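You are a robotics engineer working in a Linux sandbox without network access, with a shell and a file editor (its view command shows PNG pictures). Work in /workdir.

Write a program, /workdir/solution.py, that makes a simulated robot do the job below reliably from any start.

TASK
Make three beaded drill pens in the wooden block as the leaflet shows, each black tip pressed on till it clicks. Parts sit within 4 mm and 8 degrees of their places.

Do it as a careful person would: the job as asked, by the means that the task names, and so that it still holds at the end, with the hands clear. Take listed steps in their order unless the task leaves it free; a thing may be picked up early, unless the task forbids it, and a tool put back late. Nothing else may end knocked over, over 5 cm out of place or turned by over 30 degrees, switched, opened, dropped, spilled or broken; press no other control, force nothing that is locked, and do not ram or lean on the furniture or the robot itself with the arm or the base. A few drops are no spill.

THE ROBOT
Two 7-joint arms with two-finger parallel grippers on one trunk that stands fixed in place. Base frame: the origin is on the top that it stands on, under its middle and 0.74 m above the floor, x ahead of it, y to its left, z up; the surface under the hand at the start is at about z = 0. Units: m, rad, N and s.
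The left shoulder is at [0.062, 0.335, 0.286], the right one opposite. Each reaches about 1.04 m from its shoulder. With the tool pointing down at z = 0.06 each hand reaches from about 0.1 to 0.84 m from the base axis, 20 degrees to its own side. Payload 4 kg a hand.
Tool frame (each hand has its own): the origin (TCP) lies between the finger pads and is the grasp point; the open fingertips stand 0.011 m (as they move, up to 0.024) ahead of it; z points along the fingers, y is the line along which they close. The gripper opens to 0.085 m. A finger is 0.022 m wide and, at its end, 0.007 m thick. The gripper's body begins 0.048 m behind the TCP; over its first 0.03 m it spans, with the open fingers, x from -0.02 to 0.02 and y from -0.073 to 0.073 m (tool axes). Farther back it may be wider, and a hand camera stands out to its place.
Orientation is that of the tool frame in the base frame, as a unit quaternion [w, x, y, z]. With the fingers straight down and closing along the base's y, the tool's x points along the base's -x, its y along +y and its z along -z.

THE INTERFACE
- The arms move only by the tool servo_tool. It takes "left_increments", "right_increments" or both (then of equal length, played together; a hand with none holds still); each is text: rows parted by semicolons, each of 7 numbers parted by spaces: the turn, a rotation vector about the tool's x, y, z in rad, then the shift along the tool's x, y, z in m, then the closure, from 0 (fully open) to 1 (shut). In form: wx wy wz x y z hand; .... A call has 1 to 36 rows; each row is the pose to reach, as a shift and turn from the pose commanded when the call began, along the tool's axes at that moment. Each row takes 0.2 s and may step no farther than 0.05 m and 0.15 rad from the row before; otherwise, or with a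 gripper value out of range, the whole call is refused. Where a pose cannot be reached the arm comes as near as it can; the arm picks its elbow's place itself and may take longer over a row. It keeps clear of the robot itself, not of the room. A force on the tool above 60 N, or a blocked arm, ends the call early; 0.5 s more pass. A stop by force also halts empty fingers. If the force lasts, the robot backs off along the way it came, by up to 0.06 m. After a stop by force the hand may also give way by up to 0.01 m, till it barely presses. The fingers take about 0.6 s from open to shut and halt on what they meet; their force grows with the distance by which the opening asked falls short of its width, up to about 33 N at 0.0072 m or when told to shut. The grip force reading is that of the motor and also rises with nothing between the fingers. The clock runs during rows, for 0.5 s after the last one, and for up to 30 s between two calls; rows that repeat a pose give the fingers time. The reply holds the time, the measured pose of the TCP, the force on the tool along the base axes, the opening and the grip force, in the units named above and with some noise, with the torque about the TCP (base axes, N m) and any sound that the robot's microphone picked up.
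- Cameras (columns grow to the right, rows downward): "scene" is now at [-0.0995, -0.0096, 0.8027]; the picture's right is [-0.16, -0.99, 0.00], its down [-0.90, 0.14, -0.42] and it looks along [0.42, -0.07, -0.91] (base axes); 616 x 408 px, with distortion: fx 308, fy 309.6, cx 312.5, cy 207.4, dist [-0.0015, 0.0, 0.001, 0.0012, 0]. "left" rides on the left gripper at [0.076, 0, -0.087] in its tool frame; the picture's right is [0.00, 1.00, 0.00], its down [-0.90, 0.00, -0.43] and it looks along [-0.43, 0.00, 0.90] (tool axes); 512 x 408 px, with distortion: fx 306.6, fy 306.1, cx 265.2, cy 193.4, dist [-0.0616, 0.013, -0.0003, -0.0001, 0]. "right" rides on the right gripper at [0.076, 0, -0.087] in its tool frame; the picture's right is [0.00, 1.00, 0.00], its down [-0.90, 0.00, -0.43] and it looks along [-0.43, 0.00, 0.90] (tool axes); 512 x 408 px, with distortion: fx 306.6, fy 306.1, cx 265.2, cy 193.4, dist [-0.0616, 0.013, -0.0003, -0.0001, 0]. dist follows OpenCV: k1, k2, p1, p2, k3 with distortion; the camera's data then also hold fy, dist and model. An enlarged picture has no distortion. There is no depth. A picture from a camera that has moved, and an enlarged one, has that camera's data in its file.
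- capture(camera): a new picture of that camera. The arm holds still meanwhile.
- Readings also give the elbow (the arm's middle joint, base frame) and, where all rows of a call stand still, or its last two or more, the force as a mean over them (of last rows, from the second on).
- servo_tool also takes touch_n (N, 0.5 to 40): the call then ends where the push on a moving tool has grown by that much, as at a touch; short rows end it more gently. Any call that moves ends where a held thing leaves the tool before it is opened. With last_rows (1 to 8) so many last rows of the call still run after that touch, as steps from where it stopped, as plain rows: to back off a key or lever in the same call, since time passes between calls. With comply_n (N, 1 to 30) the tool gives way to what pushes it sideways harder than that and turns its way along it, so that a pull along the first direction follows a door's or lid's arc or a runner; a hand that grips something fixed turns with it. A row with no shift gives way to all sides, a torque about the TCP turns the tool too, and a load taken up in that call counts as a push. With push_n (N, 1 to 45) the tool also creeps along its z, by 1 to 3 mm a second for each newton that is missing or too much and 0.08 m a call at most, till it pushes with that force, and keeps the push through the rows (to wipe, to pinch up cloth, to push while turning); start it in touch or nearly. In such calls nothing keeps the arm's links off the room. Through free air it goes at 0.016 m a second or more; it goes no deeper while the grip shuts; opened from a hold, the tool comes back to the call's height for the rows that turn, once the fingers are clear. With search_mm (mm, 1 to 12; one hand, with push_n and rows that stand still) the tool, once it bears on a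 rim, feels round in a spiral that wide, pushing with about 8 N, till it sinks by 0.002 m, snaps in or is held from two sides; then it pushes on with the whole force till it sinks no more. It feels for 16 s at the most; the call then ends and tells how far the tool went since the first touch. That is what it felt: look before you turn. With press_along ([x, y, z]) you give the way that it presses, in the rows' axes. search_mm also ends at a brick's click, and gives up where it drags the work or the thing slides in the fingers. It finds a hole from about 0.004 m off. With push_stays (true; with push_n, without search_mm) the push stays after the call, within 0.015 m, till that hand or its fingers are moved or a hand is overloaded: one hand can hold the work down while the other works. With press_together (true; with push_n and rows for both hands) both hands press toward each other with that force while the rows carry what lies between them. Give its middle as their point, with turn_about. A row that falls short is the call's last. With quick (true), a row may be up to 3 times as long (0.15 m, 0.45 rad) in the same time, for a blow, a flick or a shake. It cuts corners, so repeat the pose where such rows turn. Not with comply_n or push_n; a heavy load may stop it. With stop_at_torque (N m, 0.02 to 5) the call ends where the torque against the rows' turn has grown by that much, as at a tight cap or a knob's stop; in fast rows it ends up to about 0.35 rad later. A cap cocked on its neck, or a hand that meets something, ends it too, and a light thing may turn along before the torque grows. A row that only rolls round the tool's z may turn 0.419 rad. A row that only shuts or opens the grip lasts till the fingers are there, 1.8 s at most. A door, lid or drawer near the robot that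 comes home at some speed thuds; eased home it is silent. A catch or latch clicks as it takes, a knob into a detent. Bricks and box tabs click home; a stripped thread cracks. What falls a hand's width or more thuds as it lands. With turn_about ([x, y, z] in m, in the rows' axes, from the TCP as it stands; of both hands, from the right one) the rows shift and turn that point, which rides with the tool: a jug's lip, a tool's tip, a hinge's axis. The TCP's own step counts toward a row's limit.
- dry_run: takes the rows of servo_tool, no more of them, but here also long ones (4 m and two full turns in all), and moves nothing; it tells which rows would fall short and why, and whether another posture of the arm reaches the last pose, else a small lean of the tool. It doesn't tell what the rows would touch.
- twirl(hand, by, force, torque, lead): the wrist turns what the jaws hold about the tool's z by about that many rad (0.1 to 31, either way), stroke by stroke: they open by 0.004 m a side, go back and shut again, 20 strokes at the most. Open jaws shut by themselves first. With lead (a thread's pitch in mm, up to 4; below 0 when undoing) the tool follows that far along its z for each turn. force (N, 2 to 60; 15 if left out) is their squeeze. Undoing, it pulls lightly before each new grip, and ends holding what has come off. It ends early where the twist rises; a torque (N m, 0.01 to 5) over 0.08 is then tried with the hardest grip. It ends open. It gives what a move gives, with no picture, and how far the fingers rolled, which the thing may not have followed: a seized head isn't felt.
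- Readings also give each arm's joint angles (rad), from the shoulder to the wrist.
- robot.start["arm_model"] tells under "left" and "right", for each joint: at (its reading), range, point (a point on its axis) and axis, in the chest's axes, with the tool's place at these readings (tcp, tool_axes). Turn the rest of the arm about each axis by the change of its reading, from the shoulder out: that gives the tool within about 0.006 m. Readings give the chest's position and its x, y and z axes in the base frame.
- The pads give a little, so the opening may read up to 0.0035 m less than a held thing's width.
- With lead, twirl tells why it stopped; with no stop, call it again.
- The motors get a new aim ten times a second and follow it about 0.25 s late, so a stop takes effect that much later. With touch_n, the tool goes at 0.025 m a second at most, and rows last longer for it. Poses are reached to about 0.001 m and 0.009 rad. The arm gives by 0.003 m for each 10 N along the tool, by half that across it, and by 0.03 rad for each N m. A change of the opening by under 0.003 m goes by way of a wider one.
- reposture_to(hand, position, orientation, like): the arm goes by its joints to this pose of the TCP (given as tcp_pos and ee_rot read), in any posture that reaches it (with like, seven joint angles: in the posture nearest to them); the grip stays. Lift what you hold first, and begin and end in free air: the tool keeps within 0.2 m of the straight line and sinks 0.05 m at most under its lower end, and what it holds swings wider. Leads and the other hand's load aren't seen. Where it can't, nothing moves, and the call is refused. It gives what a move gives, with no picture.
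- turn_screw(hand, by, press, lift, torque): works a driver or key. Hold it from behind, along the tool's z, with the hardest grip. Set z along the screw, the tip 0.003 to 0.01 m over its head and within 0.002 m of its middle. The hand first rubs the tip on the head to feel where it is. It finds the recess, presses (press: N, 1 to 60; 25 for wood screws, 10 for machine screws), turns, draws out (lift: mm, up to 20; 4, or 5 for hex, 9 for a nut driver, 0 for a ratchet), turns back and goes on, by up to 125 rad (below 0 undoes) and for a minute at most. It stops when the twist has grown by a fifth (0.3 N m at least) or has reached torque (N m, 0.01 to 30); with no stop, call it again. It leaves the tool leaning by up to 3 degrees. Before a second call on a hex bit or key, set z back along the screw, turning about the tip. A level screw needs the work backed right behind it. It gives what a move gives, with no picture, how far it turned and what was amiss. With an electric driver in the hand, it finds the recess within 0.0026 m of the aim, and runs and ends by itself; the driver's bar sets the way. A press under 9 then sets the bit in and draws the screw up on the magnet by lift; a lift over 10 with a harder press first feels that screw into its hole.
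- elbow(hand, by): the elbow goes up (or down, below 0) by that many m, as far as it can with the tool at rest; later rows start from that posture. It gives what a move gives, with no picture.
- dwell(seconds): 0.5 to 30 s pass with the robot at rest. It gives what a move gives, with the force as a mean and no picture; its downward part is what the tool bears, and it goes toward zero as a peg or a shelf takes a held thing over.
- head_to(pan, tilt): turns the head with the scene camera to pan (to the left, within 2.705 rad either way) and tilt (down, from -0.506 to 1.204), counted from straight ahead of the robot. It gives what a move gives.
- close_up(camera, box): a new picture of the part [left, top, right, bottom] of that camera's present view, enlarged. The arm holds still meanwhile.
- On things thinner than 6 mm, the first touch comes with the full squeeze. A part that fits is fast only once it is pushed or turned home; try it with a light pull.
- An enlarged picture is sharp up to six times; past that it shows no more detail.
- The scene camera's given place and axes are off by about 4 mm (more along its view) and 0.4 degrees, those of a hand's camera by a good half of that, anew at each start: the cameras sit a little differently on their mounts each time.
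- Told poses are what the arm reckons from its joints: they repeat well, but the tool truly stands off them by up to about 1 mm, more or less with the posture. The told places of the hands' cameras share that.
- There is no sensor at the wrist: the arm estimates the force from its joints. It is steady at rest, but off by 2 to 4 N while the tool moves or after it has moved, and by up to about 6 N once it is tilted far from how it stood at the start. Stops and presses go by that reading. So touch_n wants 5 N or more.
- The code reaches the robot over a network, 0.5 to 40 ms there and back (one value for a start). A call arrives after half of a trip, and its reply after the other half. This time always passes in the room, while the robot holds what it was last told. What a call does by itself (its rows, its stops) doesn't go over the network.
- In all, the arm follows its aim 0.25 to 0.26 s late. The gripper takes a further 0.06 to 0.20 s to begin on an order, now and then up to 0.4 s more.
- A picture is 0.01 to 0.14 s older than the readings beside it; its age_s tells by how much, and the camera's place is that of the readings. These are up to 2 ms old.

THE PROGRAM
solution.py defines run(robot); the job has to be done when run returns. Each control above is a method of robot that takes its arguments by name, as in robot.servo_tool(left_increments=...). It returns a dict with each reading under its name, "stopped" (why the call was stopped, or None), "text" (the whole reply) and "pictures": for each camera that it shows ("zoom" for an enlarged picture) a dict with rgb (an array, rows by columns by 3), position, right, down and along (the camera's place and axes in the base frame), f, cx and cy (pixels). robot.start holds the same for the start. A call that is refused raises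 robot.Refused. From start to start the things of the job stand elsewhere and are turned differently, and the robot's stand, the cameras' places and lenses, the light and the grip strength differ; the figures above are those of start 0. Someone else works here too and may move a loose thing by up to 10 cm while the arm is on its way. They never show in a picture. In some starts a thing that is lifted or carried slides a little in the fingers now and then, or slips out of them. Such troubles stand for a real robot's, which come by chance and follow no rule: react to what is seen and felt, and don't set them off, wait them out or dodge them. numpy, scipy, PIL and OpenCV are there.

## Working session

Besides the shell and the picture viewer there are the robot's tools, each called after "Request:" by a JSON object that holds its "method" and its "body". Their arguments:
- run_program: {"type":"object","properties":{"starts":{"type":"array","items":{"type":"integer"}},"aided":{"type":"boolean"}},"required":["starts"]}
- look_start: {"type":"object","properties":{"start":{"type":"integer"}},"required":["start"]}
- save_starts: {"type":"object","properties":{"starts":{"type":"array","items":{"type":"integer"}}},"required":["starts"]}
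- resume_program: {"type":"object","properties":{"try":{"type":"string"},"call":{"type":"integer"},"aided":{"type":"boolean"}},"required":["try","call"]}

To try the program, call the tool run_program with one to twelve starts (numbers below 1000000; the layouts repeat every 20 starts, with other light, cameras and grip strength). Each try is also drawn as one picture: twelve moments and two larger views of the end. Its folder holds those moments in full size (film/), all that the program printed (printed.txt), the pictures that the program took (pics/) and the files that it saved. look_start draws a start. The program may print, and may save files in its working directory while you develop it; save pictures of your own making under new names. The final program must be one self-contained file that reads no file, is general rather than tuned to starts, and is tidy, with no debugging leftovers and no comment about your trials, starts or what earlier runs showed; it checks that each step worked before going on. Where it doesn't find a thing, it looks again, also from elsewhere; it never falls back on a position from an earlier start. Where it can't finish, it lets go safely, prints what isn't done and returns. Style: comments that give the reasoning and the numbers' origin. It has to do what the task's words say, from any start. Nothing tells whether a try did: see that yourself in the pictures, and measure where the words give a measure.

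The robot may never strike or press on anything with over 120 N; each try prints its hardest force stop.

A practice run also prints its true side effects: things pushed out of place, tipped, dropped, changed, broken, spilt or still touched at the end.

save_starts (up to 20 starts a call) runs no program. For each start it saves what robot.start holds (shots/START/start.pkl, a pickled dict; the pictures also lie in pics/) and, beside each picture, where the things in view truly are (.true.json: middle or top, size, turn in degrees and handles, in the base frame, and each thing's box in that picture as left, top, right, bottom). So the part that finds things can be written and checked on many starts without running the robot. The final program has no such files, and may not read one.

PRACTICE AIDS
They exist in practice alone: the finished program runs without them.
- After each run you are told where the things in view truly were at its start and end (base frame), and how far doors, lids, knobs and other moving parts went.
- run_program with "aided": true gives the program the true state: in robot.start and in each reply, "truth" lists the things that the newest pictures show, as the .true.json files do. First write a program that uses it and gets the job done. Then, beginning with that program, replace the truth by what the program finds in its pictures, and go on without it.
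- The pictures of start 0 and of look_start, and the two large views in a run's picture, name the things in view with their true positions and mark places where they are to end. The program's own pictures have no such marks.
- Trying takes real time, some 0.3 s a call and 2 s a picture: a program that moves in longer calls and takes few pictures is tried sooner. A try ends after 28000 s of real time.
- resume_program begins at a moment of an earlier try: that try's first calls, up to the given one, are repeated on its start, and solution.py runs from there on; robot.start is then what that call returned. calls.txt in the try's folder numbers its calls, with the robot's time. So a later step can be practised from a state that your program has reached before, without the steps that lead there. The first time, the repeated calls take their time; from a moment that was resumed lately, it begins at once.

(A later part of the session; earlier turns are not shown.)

View /workdir/runs/039_start139/film.png

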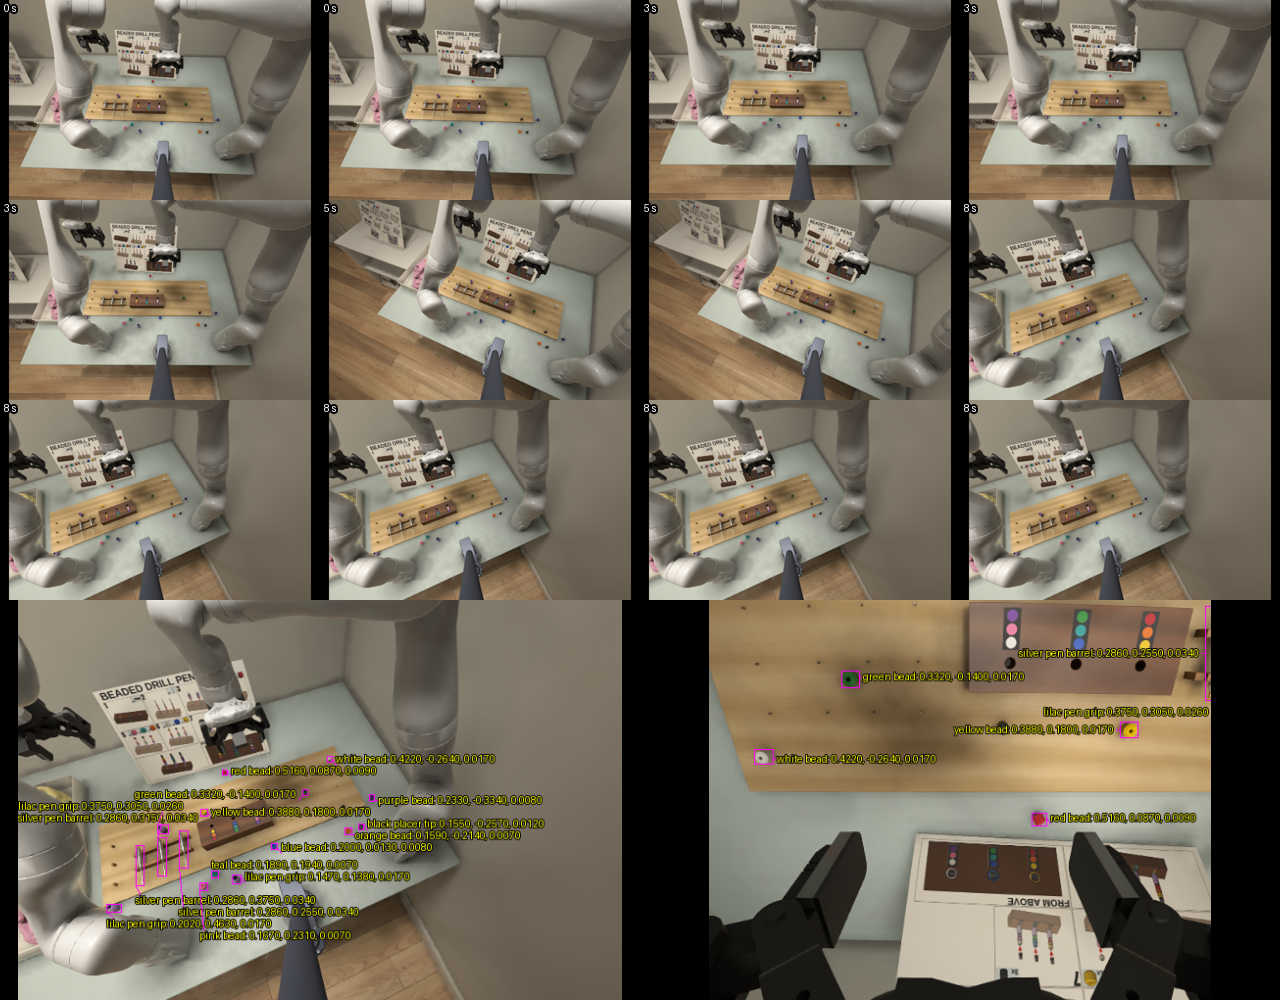

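View /workdir/runs/039_start142/film.png

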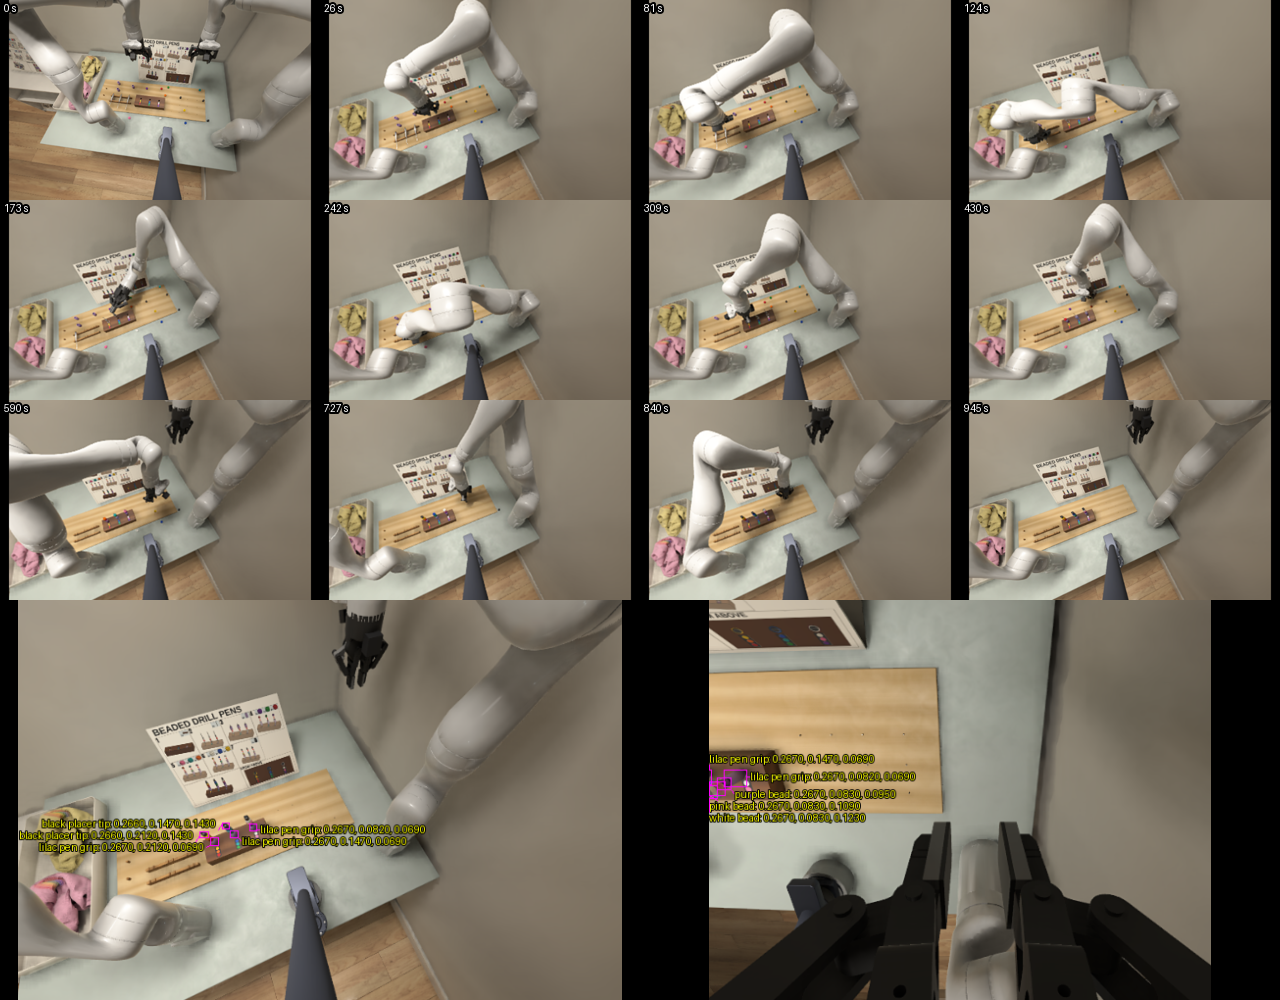

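```bash
cd /workdir; cat dev/p8_job.py
```

```text
# ------------------------------------------------------------------------------------------------
# Looking
# ------------------------------------------------------------------------------------------------

# A true fit scores 0.45 to 0.8, and from close by over 0.55; one that has the thing wrongly turned or
# shifted scores less, and one to the bare bench under 0.2.
EXACT, SURE, PRESENT = 0.55, 0.42, 0.3
# The stretch of table, in the bench's frame, over which parts are looked for.
SEARCH_X, SEARCH_Y = (-0.30, 0.24), (-0.53, 0.46)


class Eyes:
    """The three cameras, with the corrections of their places and of their colours."""

    def __init__(self, arms):
        self.arms = arms
        self.lenses = {camera: View(picture) for camera, picture in arms.reply["pictures"].items()}
        self.mounts = {hand: np.linalg.inv(arms.tool(hand)) @ self.lenses[hand].told for hand in HANDS}
        self.corrections = {camera: np.eye(4) for camera in self.lenses}
        self.gains = {camera: np.ones(3) for camera in self.lenses}

    def lens(self, camera):
        """The camera as it stands now, to aim with; its picture is an old one."""
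        lens = self.lenses[camera]
        told = self.arms.tool(camera) @ self.mounts[camera] if camera in HANDS else lens.told
        lens.frame = told @ self.corrections[camera]
        return lens

    def wide(self, camera):
        picture = self.arms.call("capture", camera=camera)["pictures"][camera]
        self.lenses[camera] = View(picture)
        return View(picture, self.corrections[camera], self.gains[camera])

    def enlarged(self, camera, middle, share):
        size = self.lenses[camera].size
        half = np.clip(share, 1 / 6, 1) * size / 2
        middle = np.clip(middle, half, size - half)
        corners = np.rint([middle - half, middle + half]).astype(int).ravel().tolist()
        return View(self.arms.call("close_up", camera=camera, box=corners)["pictures"]["zoom"],
                    self.corrections[camera], self.gains[camera], camera in HANDS)

    def close(self, camera, points, border):
        """An enlarged picture of these points with a border (m) round them."""
        lens = self.lens(camera)
        pixels, margin = lens.project(points), border * lens.scale(np.mean(points, axis=0))
        low, high = np.maximum(pixels.min(0) - margin, 0), np.minimum(pixels.max(0) + margin, lens.size)
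        return self.enlarged(camera, (low + high) / 2, np.max((high - low) / lens.size))

    def tiles(self, points):
        """The head's view of all between these points, in overlapping pieces of two pixels to the mm."""
        lens, share = self.lens("scene"), 1 / 4.5
        pixels, size = lens.project(points), share * lens.size
        low, high = np.maximum(pixels.min(0), 0), np.minimum(pixels.max(0), lens.size)
        columns, rows = (np.linspace(a + step / 2, b - step / 2, int((b - a - step) / (step - 12)) + 2)
                         for a, b, step in zip(low, high, size))
        return [self.enlarged("scene", np.array([column, row]), share) for row in rows for column in columns]

    def hands(self):
        """The hands that are at work, as things that hide others."""
        return [(finger_model(self.arms.opening(hand)), self.arms.tool(hand))
                for hand in HANDS if not self.arms.rests(hand)]


class Scout:
    """Finds out where things are, and keeps the bench's record of them true."""

    def __init__(self, arms):
        self.arms, self.eyes = arms, Eyes(arms)

    @property
    def bench(self):
        return self.arms.bench

    def get_bearings(self):
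        """Find block and leaflet with the head, and then the block again with a hand, which knows its own
        camera's place to a fraction of a millimetre. The difference is the error of the head's camera."""
        view = self.eyes.lens("scene")
        for pan in (0, 0.4, -0.4, None):
            block = find_block(view, BENCH_MODEL)
            leaflet = find_leaflet(view, block.frame)
            if block.score > SURE and leaflet.score > PRESENT:
                break
            if pan is None:
                raise Hopeless("the block and the leaflet aren't to be seen")
            self.arms.call("head_to", pan=pan, tilt=1.1)
            view = self.eyes.wide("scene")
        self.arms.bench = Bench(block.frame, block.frame, leaflet.frame)
        for camera in self.eyes.lenses:
            self.balance(camera)
        self.arms.rest_poses = {hand: shifted(REST[hand], block.frame[1, 3] * Y) for hand in HANDS}
        self.arms.rest_both()
        for hand in HANDS:
            self.calibrate(hand)
        self.bench.frame = self.bench.block = self.measure_bench()
        self.bench.leaflet = self.bench.frame @ np.linalg.inv(block.frame) @ leaflet.frame
        self.survey(calibrate=True)

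    def balance(self, camera):
        """The board tells a camera's colour cast."""
        view, (x, y) = self.eyes.lens(camera), grid((-0.09, 0.155, 0.015), (-0.39, 0.395, 0.015))
        spots = apply(self.bench.frame, np.column_stack([x, y, 0 * x + BOARD_TOP + 0.003]))
        spots = spots[in_plain_view([view], spots, self.blockers(camera))]
        if len(spots) > 10:
            tones = view.tones_at(spots[None])[0]
            self.eyes.gains[camera] = BOARD_LOOK / np.exp(np.median(tones - tones[:, :1], axis=0))

    def calibrate(self, hand):
        """If something behind the pads blurs their outline, turn the hand and look again."""
        pads = [(0.005, side * 0.0455, fingertips(FULL_OPENING) - 0.012) for side in (1, -1)]
        for bearing in (0.5, -0.5, 1.0, 0):
            tool = self.arms.tool(hand)
            correction, score = camera_correction(
                [self.eyes.close(hand, apply(tool, [pad]), 0.024) for pad in pads], tool)
            if score > SURE:
                self.eyes.corrections[hand] = correction
                return
            self.arms.travel(hand, pose(tool[:3, 3], tool_rotation(bearing)))
        raise Trouble(f"the {hand} camera doesn't see its own fingers")

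    def look_at(self, point, distance, **wishes):
        """Aim a hand's camera at the point; tell which hand it is, or None if none can."""
        for hand, tool in viewpoints(self.arms, point, distance, **wishes)[:24:2]:
            if self.arms.has_way(hand, tool, 0.03):
                self.arms.bring(hand, tool, 0.03)
                return hand
        return None

    def watcher(self):
        """The hand whose camera is to see the held part go to its place, or None. A barrel reaches out of its
        own hand's view or behind the fingers, so the other hand comes and looks at it from the side."""
        arms, holder = self.arms, self.arms.holder
        if arms.load.shape is not BARREL:
            return holder
        frame = arms.load_frame()
        swing = np.cross(arms.tool(holder)[:3, 1], frame[:3, 2])
        return self.look_at(apply(frame, [-0.05 * Z])[0], 0.21, hands=[other(holder)], across=swing)

    def measure_bench(self):
        sight = np.zeros(3)
        for _ in range(3):
            hand = self.look_at(self.bench.point(-0.012, 0, BLOCK_TOP), 0.22, across=sight)
            if hand is None:
                break
            view = self.eyes.wide(hand)
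            fits = [Fit(BENCH_MODEL, shifted(self.bench.frame, [x, y, 0]), [0.005, 0.005, 0.0003, 0, 0, 0.015])
                    for x in (-0.01, 0, 0.01) for y in (-0.01, 0, 0.01)]
            fit = best_fit(fits, [view], (0.008, 0.004, 0.002, 0.001, 0.0005), self.eyes.hands(), 500)
            if fit.score > SURE:
                return fit.frame
            sight = view.frame[:3, 2]
        raise Trouble("the hands' cameras don't find the block")

    def blockers(self, camera):
        """What may stand between this camera and a loose part."""
        fixed = replace(self.bench, loose=[]).solids() + TRUNK
        for hand in HANDS:
            fixed += ([box(self.arms.tool(hand), [-0.018, -0.075, -0.05], [0.018, 0.075, 0.024])] if hand == camera
                      else arm_solids(hand, self.arms.joints(hand)))
        return fixed

    def survey(self, calibrate=False):
        """Look the table over with the head. The first time, block and board show where its camera truly
        sits; later on, it shows whether they have been shifted."""
        bench = self.bench
        self.arms.rest_both()
        wide = self.eyes.wide("scene")
        views = self.eyes.tiles(apply(bench.frame, [(x, y, 0) for x in SEARCH_X for y in SEARCH_Y]))

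        def refit(model, frames, spread):
            showing = [view for view in views if view.inside(view.project(apply(frames[0], model.points))).sum() > 40]
            return best_fit([Fit(model, frame, spread) for frame in frames], showing or [wide],
                            (0.008, 0.004, 0.002, 0.001),
                            [(part.shape.model, part.frame) for part in sum(bench.pens, [])], 500)

        if calibrate:
            fit = refit(BENCH_MODEL, [bench.frame], [0.006, 0.006, 0.005, 0.007, 0.007, 0.007])
            true = bench.frame @ np.linalg.inv(fit.frame) @ wide.frame if fit.score > SURE else wide.frame
            self.eyes.corrections["scene"] = np.linalg.inv(wide.told) @ true
            for view in views:
                view.frame = true
        else:
            sliding = [0.006, 0.006, 0, 0, 0, 0.02]
            block = refit(BLOCK_MODEL, [bench.block], sliding)
            if block.score < SURE:
                block = refit(BLOCK_MODEL, [find_block(wide, BLOCK_MODEL).frame], sliding)
            if block.score < SURE:
                raise Hopeless("the block no longer stands on the board")
            # The block has slid on the board, or the board has taken it along.
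            board = refit(BOARD_MODEL, [bench.frame, block.frame @ np.linalg.inv(bench.block) @ bench.frame], sliding)
            bench.move_block(block.frame)
            bench.frame = board.frame if board.score > SURE else bench.frame
        notice(views, bench, self.blockers("scene"))
        return views

    def find(self, colour):
        """The loose parts of this colour. If none is known, the head looks; then a hand goes over the
        table, first where the head can't see. Whatever shows faintly is given a close look: in a bright
        picture, little more is left of a white bead than its bore."""
        def known():
            return [part for part in self.bench.loose if part.colour == colour]

        def follow_doubts():
            for part in [part for part in self.bench.doubts if part.colour == colour][:2]:
                hand = not known() and self.look_at(part.position, 0.17)
                if hand:
                    self.bench.loose.append(part)
                    self.inspect(hand, part)

        if not known():
            views = self.survey()
            x, y = grid((*SEARCH_X, 0.03), (*SEARCH_Y, 0.03))
            spots = apply(self.bench.frame, np.column_stack([x, y, 0 * x + 0.016]))
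            spots = spots[np.min([solid.distance(spots) for solid in self.blockers("scene")], axis=0) > 0.006]
            urgency = 1.0 + 9 * ~in_plain_view(views, spots, self.blockers("scene"))
            follow_doubts()
            while not known() and urgency.any():
                apart = np.linalg.norm(spots[:, None] - spots, axis=-1)
                chosen = np.argmax((apart < 0.09) @ urgency * (urgency > 0))
                hand = self.look_at(spots[chosen], 0.24)
                if hand:
                    view = self.eyes.wide(hand)
                    notice([view], self.bench, self.blockers(hand))
                    urgency[in_plain_view([view], spots, self.blockers(hand)) & (apart[chosen] < 0.18)] = 0
                    follow_doubts()
                urgency[apart[chosen] < 0.035] = 0
        if not known():
            raise Missing(f"no {colour} part is to be found")
        return known()

    def inspect(self, hand, part):
        """Measure a loose part closely. If it isn't there, see what else is near, and tell False."""
        bench = self.bench
        view = self.eyes.close(hand, apply(part.frame, part.shape.corners), 0.014)
        cover = bench.cover(part.position, [part]) + self.eyes.hands()
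        rivals = []
        if part.shape is BARREL:
            rivals += [judged(view, bench, part.colour, [Fit(BARREL.model, way, [0.003, 0.002, 0.0005, 0, 0, 0.01])],
                              FINE, cover, 400) for way in bench.frame @ RACK if gap(way, part.frame)[0] < 0.04]
        if all(rival.score < SURE for rival in rivals):
            rivals.append(identify(view, bench, part.colour, part.position, FINE, 0.62, cover, 250))
        best = max(rivals, key=lambda rival: rival.score)
        if best.score > PRESENT:
            alike = [Part(colour, best.frame) for colour in LOOKS
                     if SHAPE_OF[colour] is part.shape and bench.missing(colour)]
            truest, wanted = min(alike, key=lambda rival: colour_misfit(view, rival)), part.colour
            part.colour, part.frame, part.score = truest.colour, best.frame, MEASURED
            return part.colour == wanted
        bench.dismiss(part)
        notice([self.eyes.wide(hand)], bench, self.blockers(hand))
        return False

    def measure_hold(self, camera):
        """Note how the part truly sits in the fingers; tell whether it showed. The pads centre it and keep
        it square to their faces, but it can slide and swing between them."""
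        arms, shape = self.arms, self.arms.load.shape
        tool, guess = arms.tool(arms.holder), arms.load_frame()
        axes = frame_along(guess[:3, 2], np.cross(tool[:3, 1], guess[:3, 2]))
        view = self.eyes.close(camera, apply(guess, shape.corners), 0.009 + 0.1 * shape.length)
        cover = self.eyes.hands()
        if shape is BARREL:     # seen by the other arm, whose errors aren't the holder's
            spread, swings = [0.002, 0.001, 0.002, 0.004, 0.02, 0], (-0.5, 0.55, 0.1)
        else:
            spread, swings = [0.0012, 0.0004, 0.0012, 0.02, 0.04, 0.05 * bool(shape.period)], (-0.3, 0.4, 0.3)
        fit = best_fit([Fit(shape.model, guess, spread, axes)], [view], FINE[shape is not BARREL:], cover, 600)
        if fit.score < EXACT:
            pads = apply(tool, [[0, 0, fingertips(0.01) - 0.006]])[0]
            slid = [pose(pads + axes @ [x, 0, z], turn(axes[:, 1], swing)) @ shifted(guess, -pads)
                    for x, z, swing in zip(*grid((-0.005, 0.006, 0.005), (-0.008, 0.009, 0.004), swings))]
            far = best_fit([Fit(shape.model, frame, np.multiply(spread, [2, 1, 2, 2, 3, 2]), axes) for frame in slid],
                           [view], FINE, cover)
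            fit = far if far.score > fit.score + 0.07 else fit
        if shape.period:
            fit = polished(fit, shape, view, cover)
        if fit.score > PRESENT:
            arms.hold = np.linalg.inv(tool) @ fit.frame
        return fit.score > PRESENT

    def measure_pen(self, camera, pen):
        """The move from where the pen, or its hole, is thought to be to where this camera sees it; None if
< truncated lines 282-333 >
...(self.arms)
        self.hand = None        # the working hand
        self.troubled = False   # whether it may still hold something, or have moved things

    @property
    def bench(self):
        return self.arms.bench

    def reach_for(self, colour, pen):
        """Bring a hand before a part of this colour and measure it from there: the closing line then lies
        across the line of sight, so the part is centred between the pads however far off it truly is."""
        arms, scout = self.arms, self.scout
        for _ in range(6):
            parts = sorted(scout.find(colour), key=lambda part: part.position[1] if part.shape is BARREL
                           else -part.score - part.upright)
            parts.sort(key=lambda part: part.score < MEASURED)
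            part, plan = next(((part, plan) for part in parts for plan in [plan_for(arms, part, pen)] if plan),
                              (parts[0], None))
            for _ in range(3):
                if plan:
                    self.hand = plan.hand
                    arms.bring(plan.hand, standoff(plan.pick), plan.opening)
                else:
                    self.hand = scout.look_at(part.position, 0.17)
                if self.hand is None:
                    self.bench.dismiss(part)
                    raise Trouble(f"the {part.name} is out of reach")
                was_upright = part.upright
                if not scout.inspect(self.hand, part):
                    break
                goals = [plan.goal] if plan and part.upright == was_upright else []
                plan = (prying_plan(arms, part) or first_plan(arms, part, goals, inertia=2)
                        or plan_for(arms, part, pen) or cramped_plan(arms, part, pen))
                if plan is None:
                    self.bench.dismiss(part)
                    raise Trouble(f"there is no room to take hold of the {part.name}")
                distance, angle = gap(arms.tool(self.hand), standoff(plan.pick))
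                if plan.hand == self.hand and distance < 0.015 and angle < 0.45:
                    return part, plan
        raise Trouble(f"the {colour} part is never where it was seen")

    def grasp(self, pick, width, opening):
        """From the standoff, go in along the fingers and shut them."""
        arms, hand = self.arms, self.hand
        arms.line(hand, standoff(pick, 0.035))
        if abs(arms.opening(hand) - opening) > 0.0015:
            arms.set_opening(hand, opening)
        if arms.line(hand, pick, 0.004, touch_n=TOUCH):
            raise Trouble("the fingers met something on their way to the part")
        arms.settle(hand, pick)
        arms.set_opening(hand, width - SQUEEZE)
        if not arms.grips(hand) or not -0.0036 < arms.opening(hand) - width < 0.0025:
            raise Trouble(f"the fingers shut on {arms.opening(hand) * 1000:.0f} mm, not on the part")

    def pick_up(self, part, plan):
        arms, hand = self.arms, self.hand
        part.score = 0.5        # from here on it may be pushed or dropped
        self.grasp(plan.pick, plan.width, plan.opening)
        arms.load, arms.holder, arms.hold = part, hand, np.linalg.inv(arms.tool(hand)) @ part.frame
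        arms.hold[1, 3] = 0
        self.bench.loose.remove(part)
        stopped = (arms.play(hand, plan.lever, touch_n=PRESS_LIMIT)
                   or arms.line(hand, shifted(arms.tool(hand), 0.04 * Z), 0.01))
        if stopped:
            raise Trouble(f"lifting the {part.name}: {stopped}")

    def carry(self, goal, width):
        """Bring the held part above the handiest of the goal's spots, and tell which that is."""
        arms, hand = self.arms, self.hand
        arms.rest(other(hand))
        solids = arms.obstacles(hand)
        for slack in (SLACK, 3 * SLACK):        # a degree's swing in the fingers moves the camera by 2 mm
            tools, costs, joints = placings(hand, goal, arms.hold, width, solids, slack)
            if np.isfinite(costs).any():
                break
        costs += 0.25 * np.abs(joints - inverse(hand, arms.tool(hand))[0]).max(-1)
        choice = shifted(tools[np.argsort(costs)[:np.isfinite(costs).sum()]], goal.rise * Z)
        if not len(choice):
            raise Trouble(f"the {arms.load.name} can't be brought to its place as it is held")
        above = next((tool for tool in choice[:12]
                      if route(hand, arms.tool(hand), tool, arms.outline(hand), solids) is not None), choice[0])
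        arms.travel(hand, above)
        arms.settle(hand, above)
        return shifted(above, -goal.rise * Z) @ arms.hold

    def aim(self, goal, width):
        """Carry the part above a spot and measure the hold there; tell the spot and the camera that watches.
        If the part has slid, the hand must stand otherwise than planned, so its way is chosen anew."""
        for _ in range(3):
            spot, hold = self.carry(goal, width), self.arms.hold
            camera = self.scout.watcher()
            if (camera and self.arms.grips(self.hand) and not self.scout.measure_hold(camera)
                    and goal.pen is not None):
                raise Trouble(f"the {self.arms.load.name} doesn't show between the fingers")
            distance, angle = gap(hold, self.arms.hold)
            if distance < 0.005 and angle < 0.15:
                break
        return spot, camera or self.hand

    def lower(self, spot, goal):
        """Line the part up above the spot and lower it gently; tell how far above the spot it stopped."""
        arms, hand = self.arms, self.hand
        tool = spot @ np.linalg.inv(arms.hold)
        above = shifted(tool, (goal.rise - 0.008) * Z)
        arms.line(hand, above)
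        arms.settle(hand, above)
        arms.line(hand, shifted(tool, (LET_FALL + goal.fall) * Z), 0.0025, touch_n=TOUCH)
        return arms.tool(hand)[2, 3] - tool[2, 3]

    def feel_way(self, short):
        """From the rim, feel round for the way in and go down the rest; tell how much of that is left."""
        arms, hand = self.arms, self.hand
        tool = arms.tool(hand)
        seated = tool[2, 3] - short
        arms.play(hand, np.array([tool] * 3), push_n=TOUCH, search_mm=3, press_along=(-Z @ tool[:3, :3]).tolist())
        tool = arms.tool(hand)
        arms.line(hand, shifted(tool, (seated + LET_FALL - tool[2, 3]) * Z), 0.0025, touch_n=TOUCH)
        return arms.tool(hand)[2, 3] - seated

    def release(self, width):
        arms, hand = self.arms, self.hand
        arms.load = None
        arms.set_opening(hand, max(arms.opening(hand), width) + 2 * RELEASE_GAP)
        back = standoff(arms.tool(hand))
        arms.line(hand, back, 0.01)
        arms.line(hand, back)

    def set_down(self, goal, width):
        """If the part meets something on its way down, it is taken to another of the spots."""
        arms, part = self.arms, self.arms.load
        for last in (False, False, True):
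            spot, _ = self.aim(goal, width)
            others = goal.spots[gap(goal.spots, spot)[0] > 0.045]
            if self.lower(spot, goal) < LET_FALL + goal.fall + 0.003 or last or not len(others):
                break
            arms.line(self.hand, shifted(arms.tool(self.hand), goal.rise * Z), 0.005)
            goal.spots = others
        self.release(width)
        part.frame = spot
        self.bench.loose.append(part)
        arms.rest(other(self.hand))

    def press(self, clicks):
        """Push straight down till the tip clicks; tell whether it did. That takes about 10 N over the last
        4 mm. The arm gives way sideways as it pushes, so each small step aims at the same line again."""
        arms, hand = self.arms, self.hand
        start = arms.tool(hand)
        for _ in range(16):
            sunk = start[2, 3] - arms.tool(hand)[2, 3]
            if arms.clicks > clicks or sunk > 0.010 or arms.force(hand)[2] > PRESS_LIMIT:
                break
            arms.line(hand, shifted(start, -(sunk + 0.0015) * Z))
        if arms.clicks == clicks:
            arms.line(hand, shifted(arms.tool(hand), 0.0004 * max(arms.force(hand)[2], 0) * Z))     # ease off
        return arms.clicks > clicks

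    def thread(self, goal, planned, camera):
        """Lower the held part onto the pen, and tell where its seat is as this camera sees it. If it stops
        on the rim, it is lifted and tried a little nearer or farther: that is what a picture tells worst."""
        arms, hand, scout, clicks = self.arms, self.hand, self.scout, self.arms.clicks
        for nudge in (0, 0.0012, -0.0012, 0.0024, -0.0024):
            move = scout.measure_pen(camera, goal.pen)
            if move is None and not nudge:
                raise Trouble("the pen isn't where it was")
            if move is None:        # the part has stuck and taken the pen up with it: straight down again
                self.lower(shifted(arms.load_frame(), -goal.rise * Z), goal)
                break
            seat = shifted(planned, apply(move, [goal.mouth])[0] - goal.mouth)
            sight = unit((seat[:3, 3] - scout.eyes.lens(camera).position) * [1, 1, 0])
            short = self.lower(shifted(seat, nudge * sight), goal)
            # A grip's bore is 0.6 mm wider than the barrel, which is no more than the arm's own error.
            if goal.shape is GRIP and short > goal.entry - 0.003 and arms.grips(hand):
                short = self.feel_way(short)
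            if goal.shape is TIP and arms.grips(hand):
                arms.set_opening(hand, 0)
                if self.press(clicks):
                    break
                scout.measure_hold(camera)
                short = arms.load_frame()[2, 3] - seat[2, 3]
            # A tip that got as low as its seat without a click has gone down beside the rod.
            if (0.0015 if goal.shape is TIP else -1) < short < goal.entry - 0.003 or not arms.grips(hand):
                break
            arms.line(hand, shifted(arms.tool(hand), (goal.rise - short) * Z), 0.005)
            scout.measure_hold(camera)
        else:
            raise Trouble(f"the {arms.load.name} doesn't go on")
        return seat

    def correct(self, part, seat, pen, clicks):
        """Take hold again of a part on a pen, turn it and push it to its seat; tell which camera can see it
        then. It is never lifted: a tip that is halfway on would take the pen with it."""
        arms, goal = self.arms, Goal(part.shape, seat, pen)
        plan = first_plan(arms, part, [goal], hands=[self.hand], inertia=2)
        if plan:
            arms.bring(plan.hand, standoff(plan.pick), plan.opening)
            self.grasp(plan.pick, plan.width, plan.opening)
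            home = seat @ np.linalg.inv(part.frame) @ plan.pick
            arms.line(plan.hand, shifted(home, max(plan.pick[2, 3] - home[2, 3], 0) * Z), touch_n=2 * TOUCH)
            arms.line(plan.hand, home, 0.0025, touch_n=TOUCH)
            if part.shape is TIP:
                self.press(clicks)
            self.release(plan.width)
        return plan and plan.hand

    def put_on_pen(self, goal, width):
        """Thread the part and look at it. If it hangs above its seat or is turned, that is put right. One that
        has slipped out above the pen is looked for there too: it may have fallen onto the rod."""
        arms, part, clicks, pen = self.arms, self.arms.load, self.arms.clicks, self.bench.pens[goal.pen]
        planned, camera = self.aim(goal, width)
        seat = self.thread(goal, planned, camera) if arms.grips(self.hand) else planned
        self.release(width)
        for last in (False, False, False, True):
            there = self.scout.look_on_pen(camera, part, seat)
            pen[:] = [below for below in pen if below is not part] + [part] * bool(there)
            if not there:
                raise Trouble(f"the {part.name} isn't on its pen")
            rise, yaw = part.position[2] - seat[2, 3], gap(part.frame, seat)[1]
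            if rise < 0.0025 and yaw < 0.09 and (part.shape is not TIP or arms.clicks > clicks):
                break
            camera = not last and self.correct(part, seat, goal.pen, clicks)
            if not camera:
                print(f"Not sure that the {part.name} on pen {goal.pen + 1} sits as it should.")
                break
        part.frame[:3, 3] = planned[:3, 3]
        arms.rest(other(self.hand))

    def let_go(self):
        """After trouble: set down what the hand still holds, if need be where it was, and draw it back open."""
        arms, hand, part = self.arms, self.hand, self.arms.load
        if part and arms.grips(hand):
            for spots in (standing_spots(self.bench, part) + lying_spots(self.bench, part), [part.frame]):
                try:
                    return self.set_down(Goal(part.shape, spots), arms.opening(hand))
                except Trouble as trouble:
                    print(f"Then {trouble}.")
        if hand and not arms.rests(hand):
            self.release(0.01)

    def add(self, pen, colour):
        """Put a part of this colour on the pen."""
        for _ in range(TRIES):
            try:
                if self.troubled:
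                    self.let_go()
                    self.scout.survey()
                    self.troubled = False
                part, plan = self.reach_for(colour, pen)
                self.pick_up(part, plan)
                if plan.goal.pen is not None:
                    return self.put_on_pen(plan.goal, plan.width)
                self.set_down(plan.goal, plan.width)
                if len(plan.lever):     # that may have nudged the board
                    self.scout.survey()
            except Hopeless:
                raise
            except Trouble as trouble:
                print(f"Pen {pen + 1}, {colour} {SHAPE_OF[colour].kind}: {trouble}.")
                self.troubled = True
                if isinstance(trouble, Missing) or colour in (part.colour for part in self.bench.pens[pen]):
                    return

    def make_pens(self):
        """Follow the leaflet step by step. A pen that lacks a part gets none of those that go above it."""
        self.scout.get_bearings()
        for done, step in enumerate(STEPS):
            for pen, colour in enumerate(step):
                if len(self.bench.pens[pen]) == done:
                    self.add(pen, colour)

    def withdraw(self):
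        if self.troubled:
            self.let_go()
        self.arms.rest_both()


def run(robot):
    job = Job(robot)
    for stage in (job.make_pens, job.withdraw):
        try:
            stage()
        except Trouble as trouble:
            print(f"Stopped: {trouble}.")
    for pen in range(3):
        lacking = [step[pen] for step in STEPS[len(job.bench.pens[pen]) if job.bench else 0:]]
        if lacking:
            print(f"Not done: pen {pen + 1} from the left lacks its",
                  ", ".join(f"{colour} {SHAPE_OF[colour].kind}" for colour in lacking))
```

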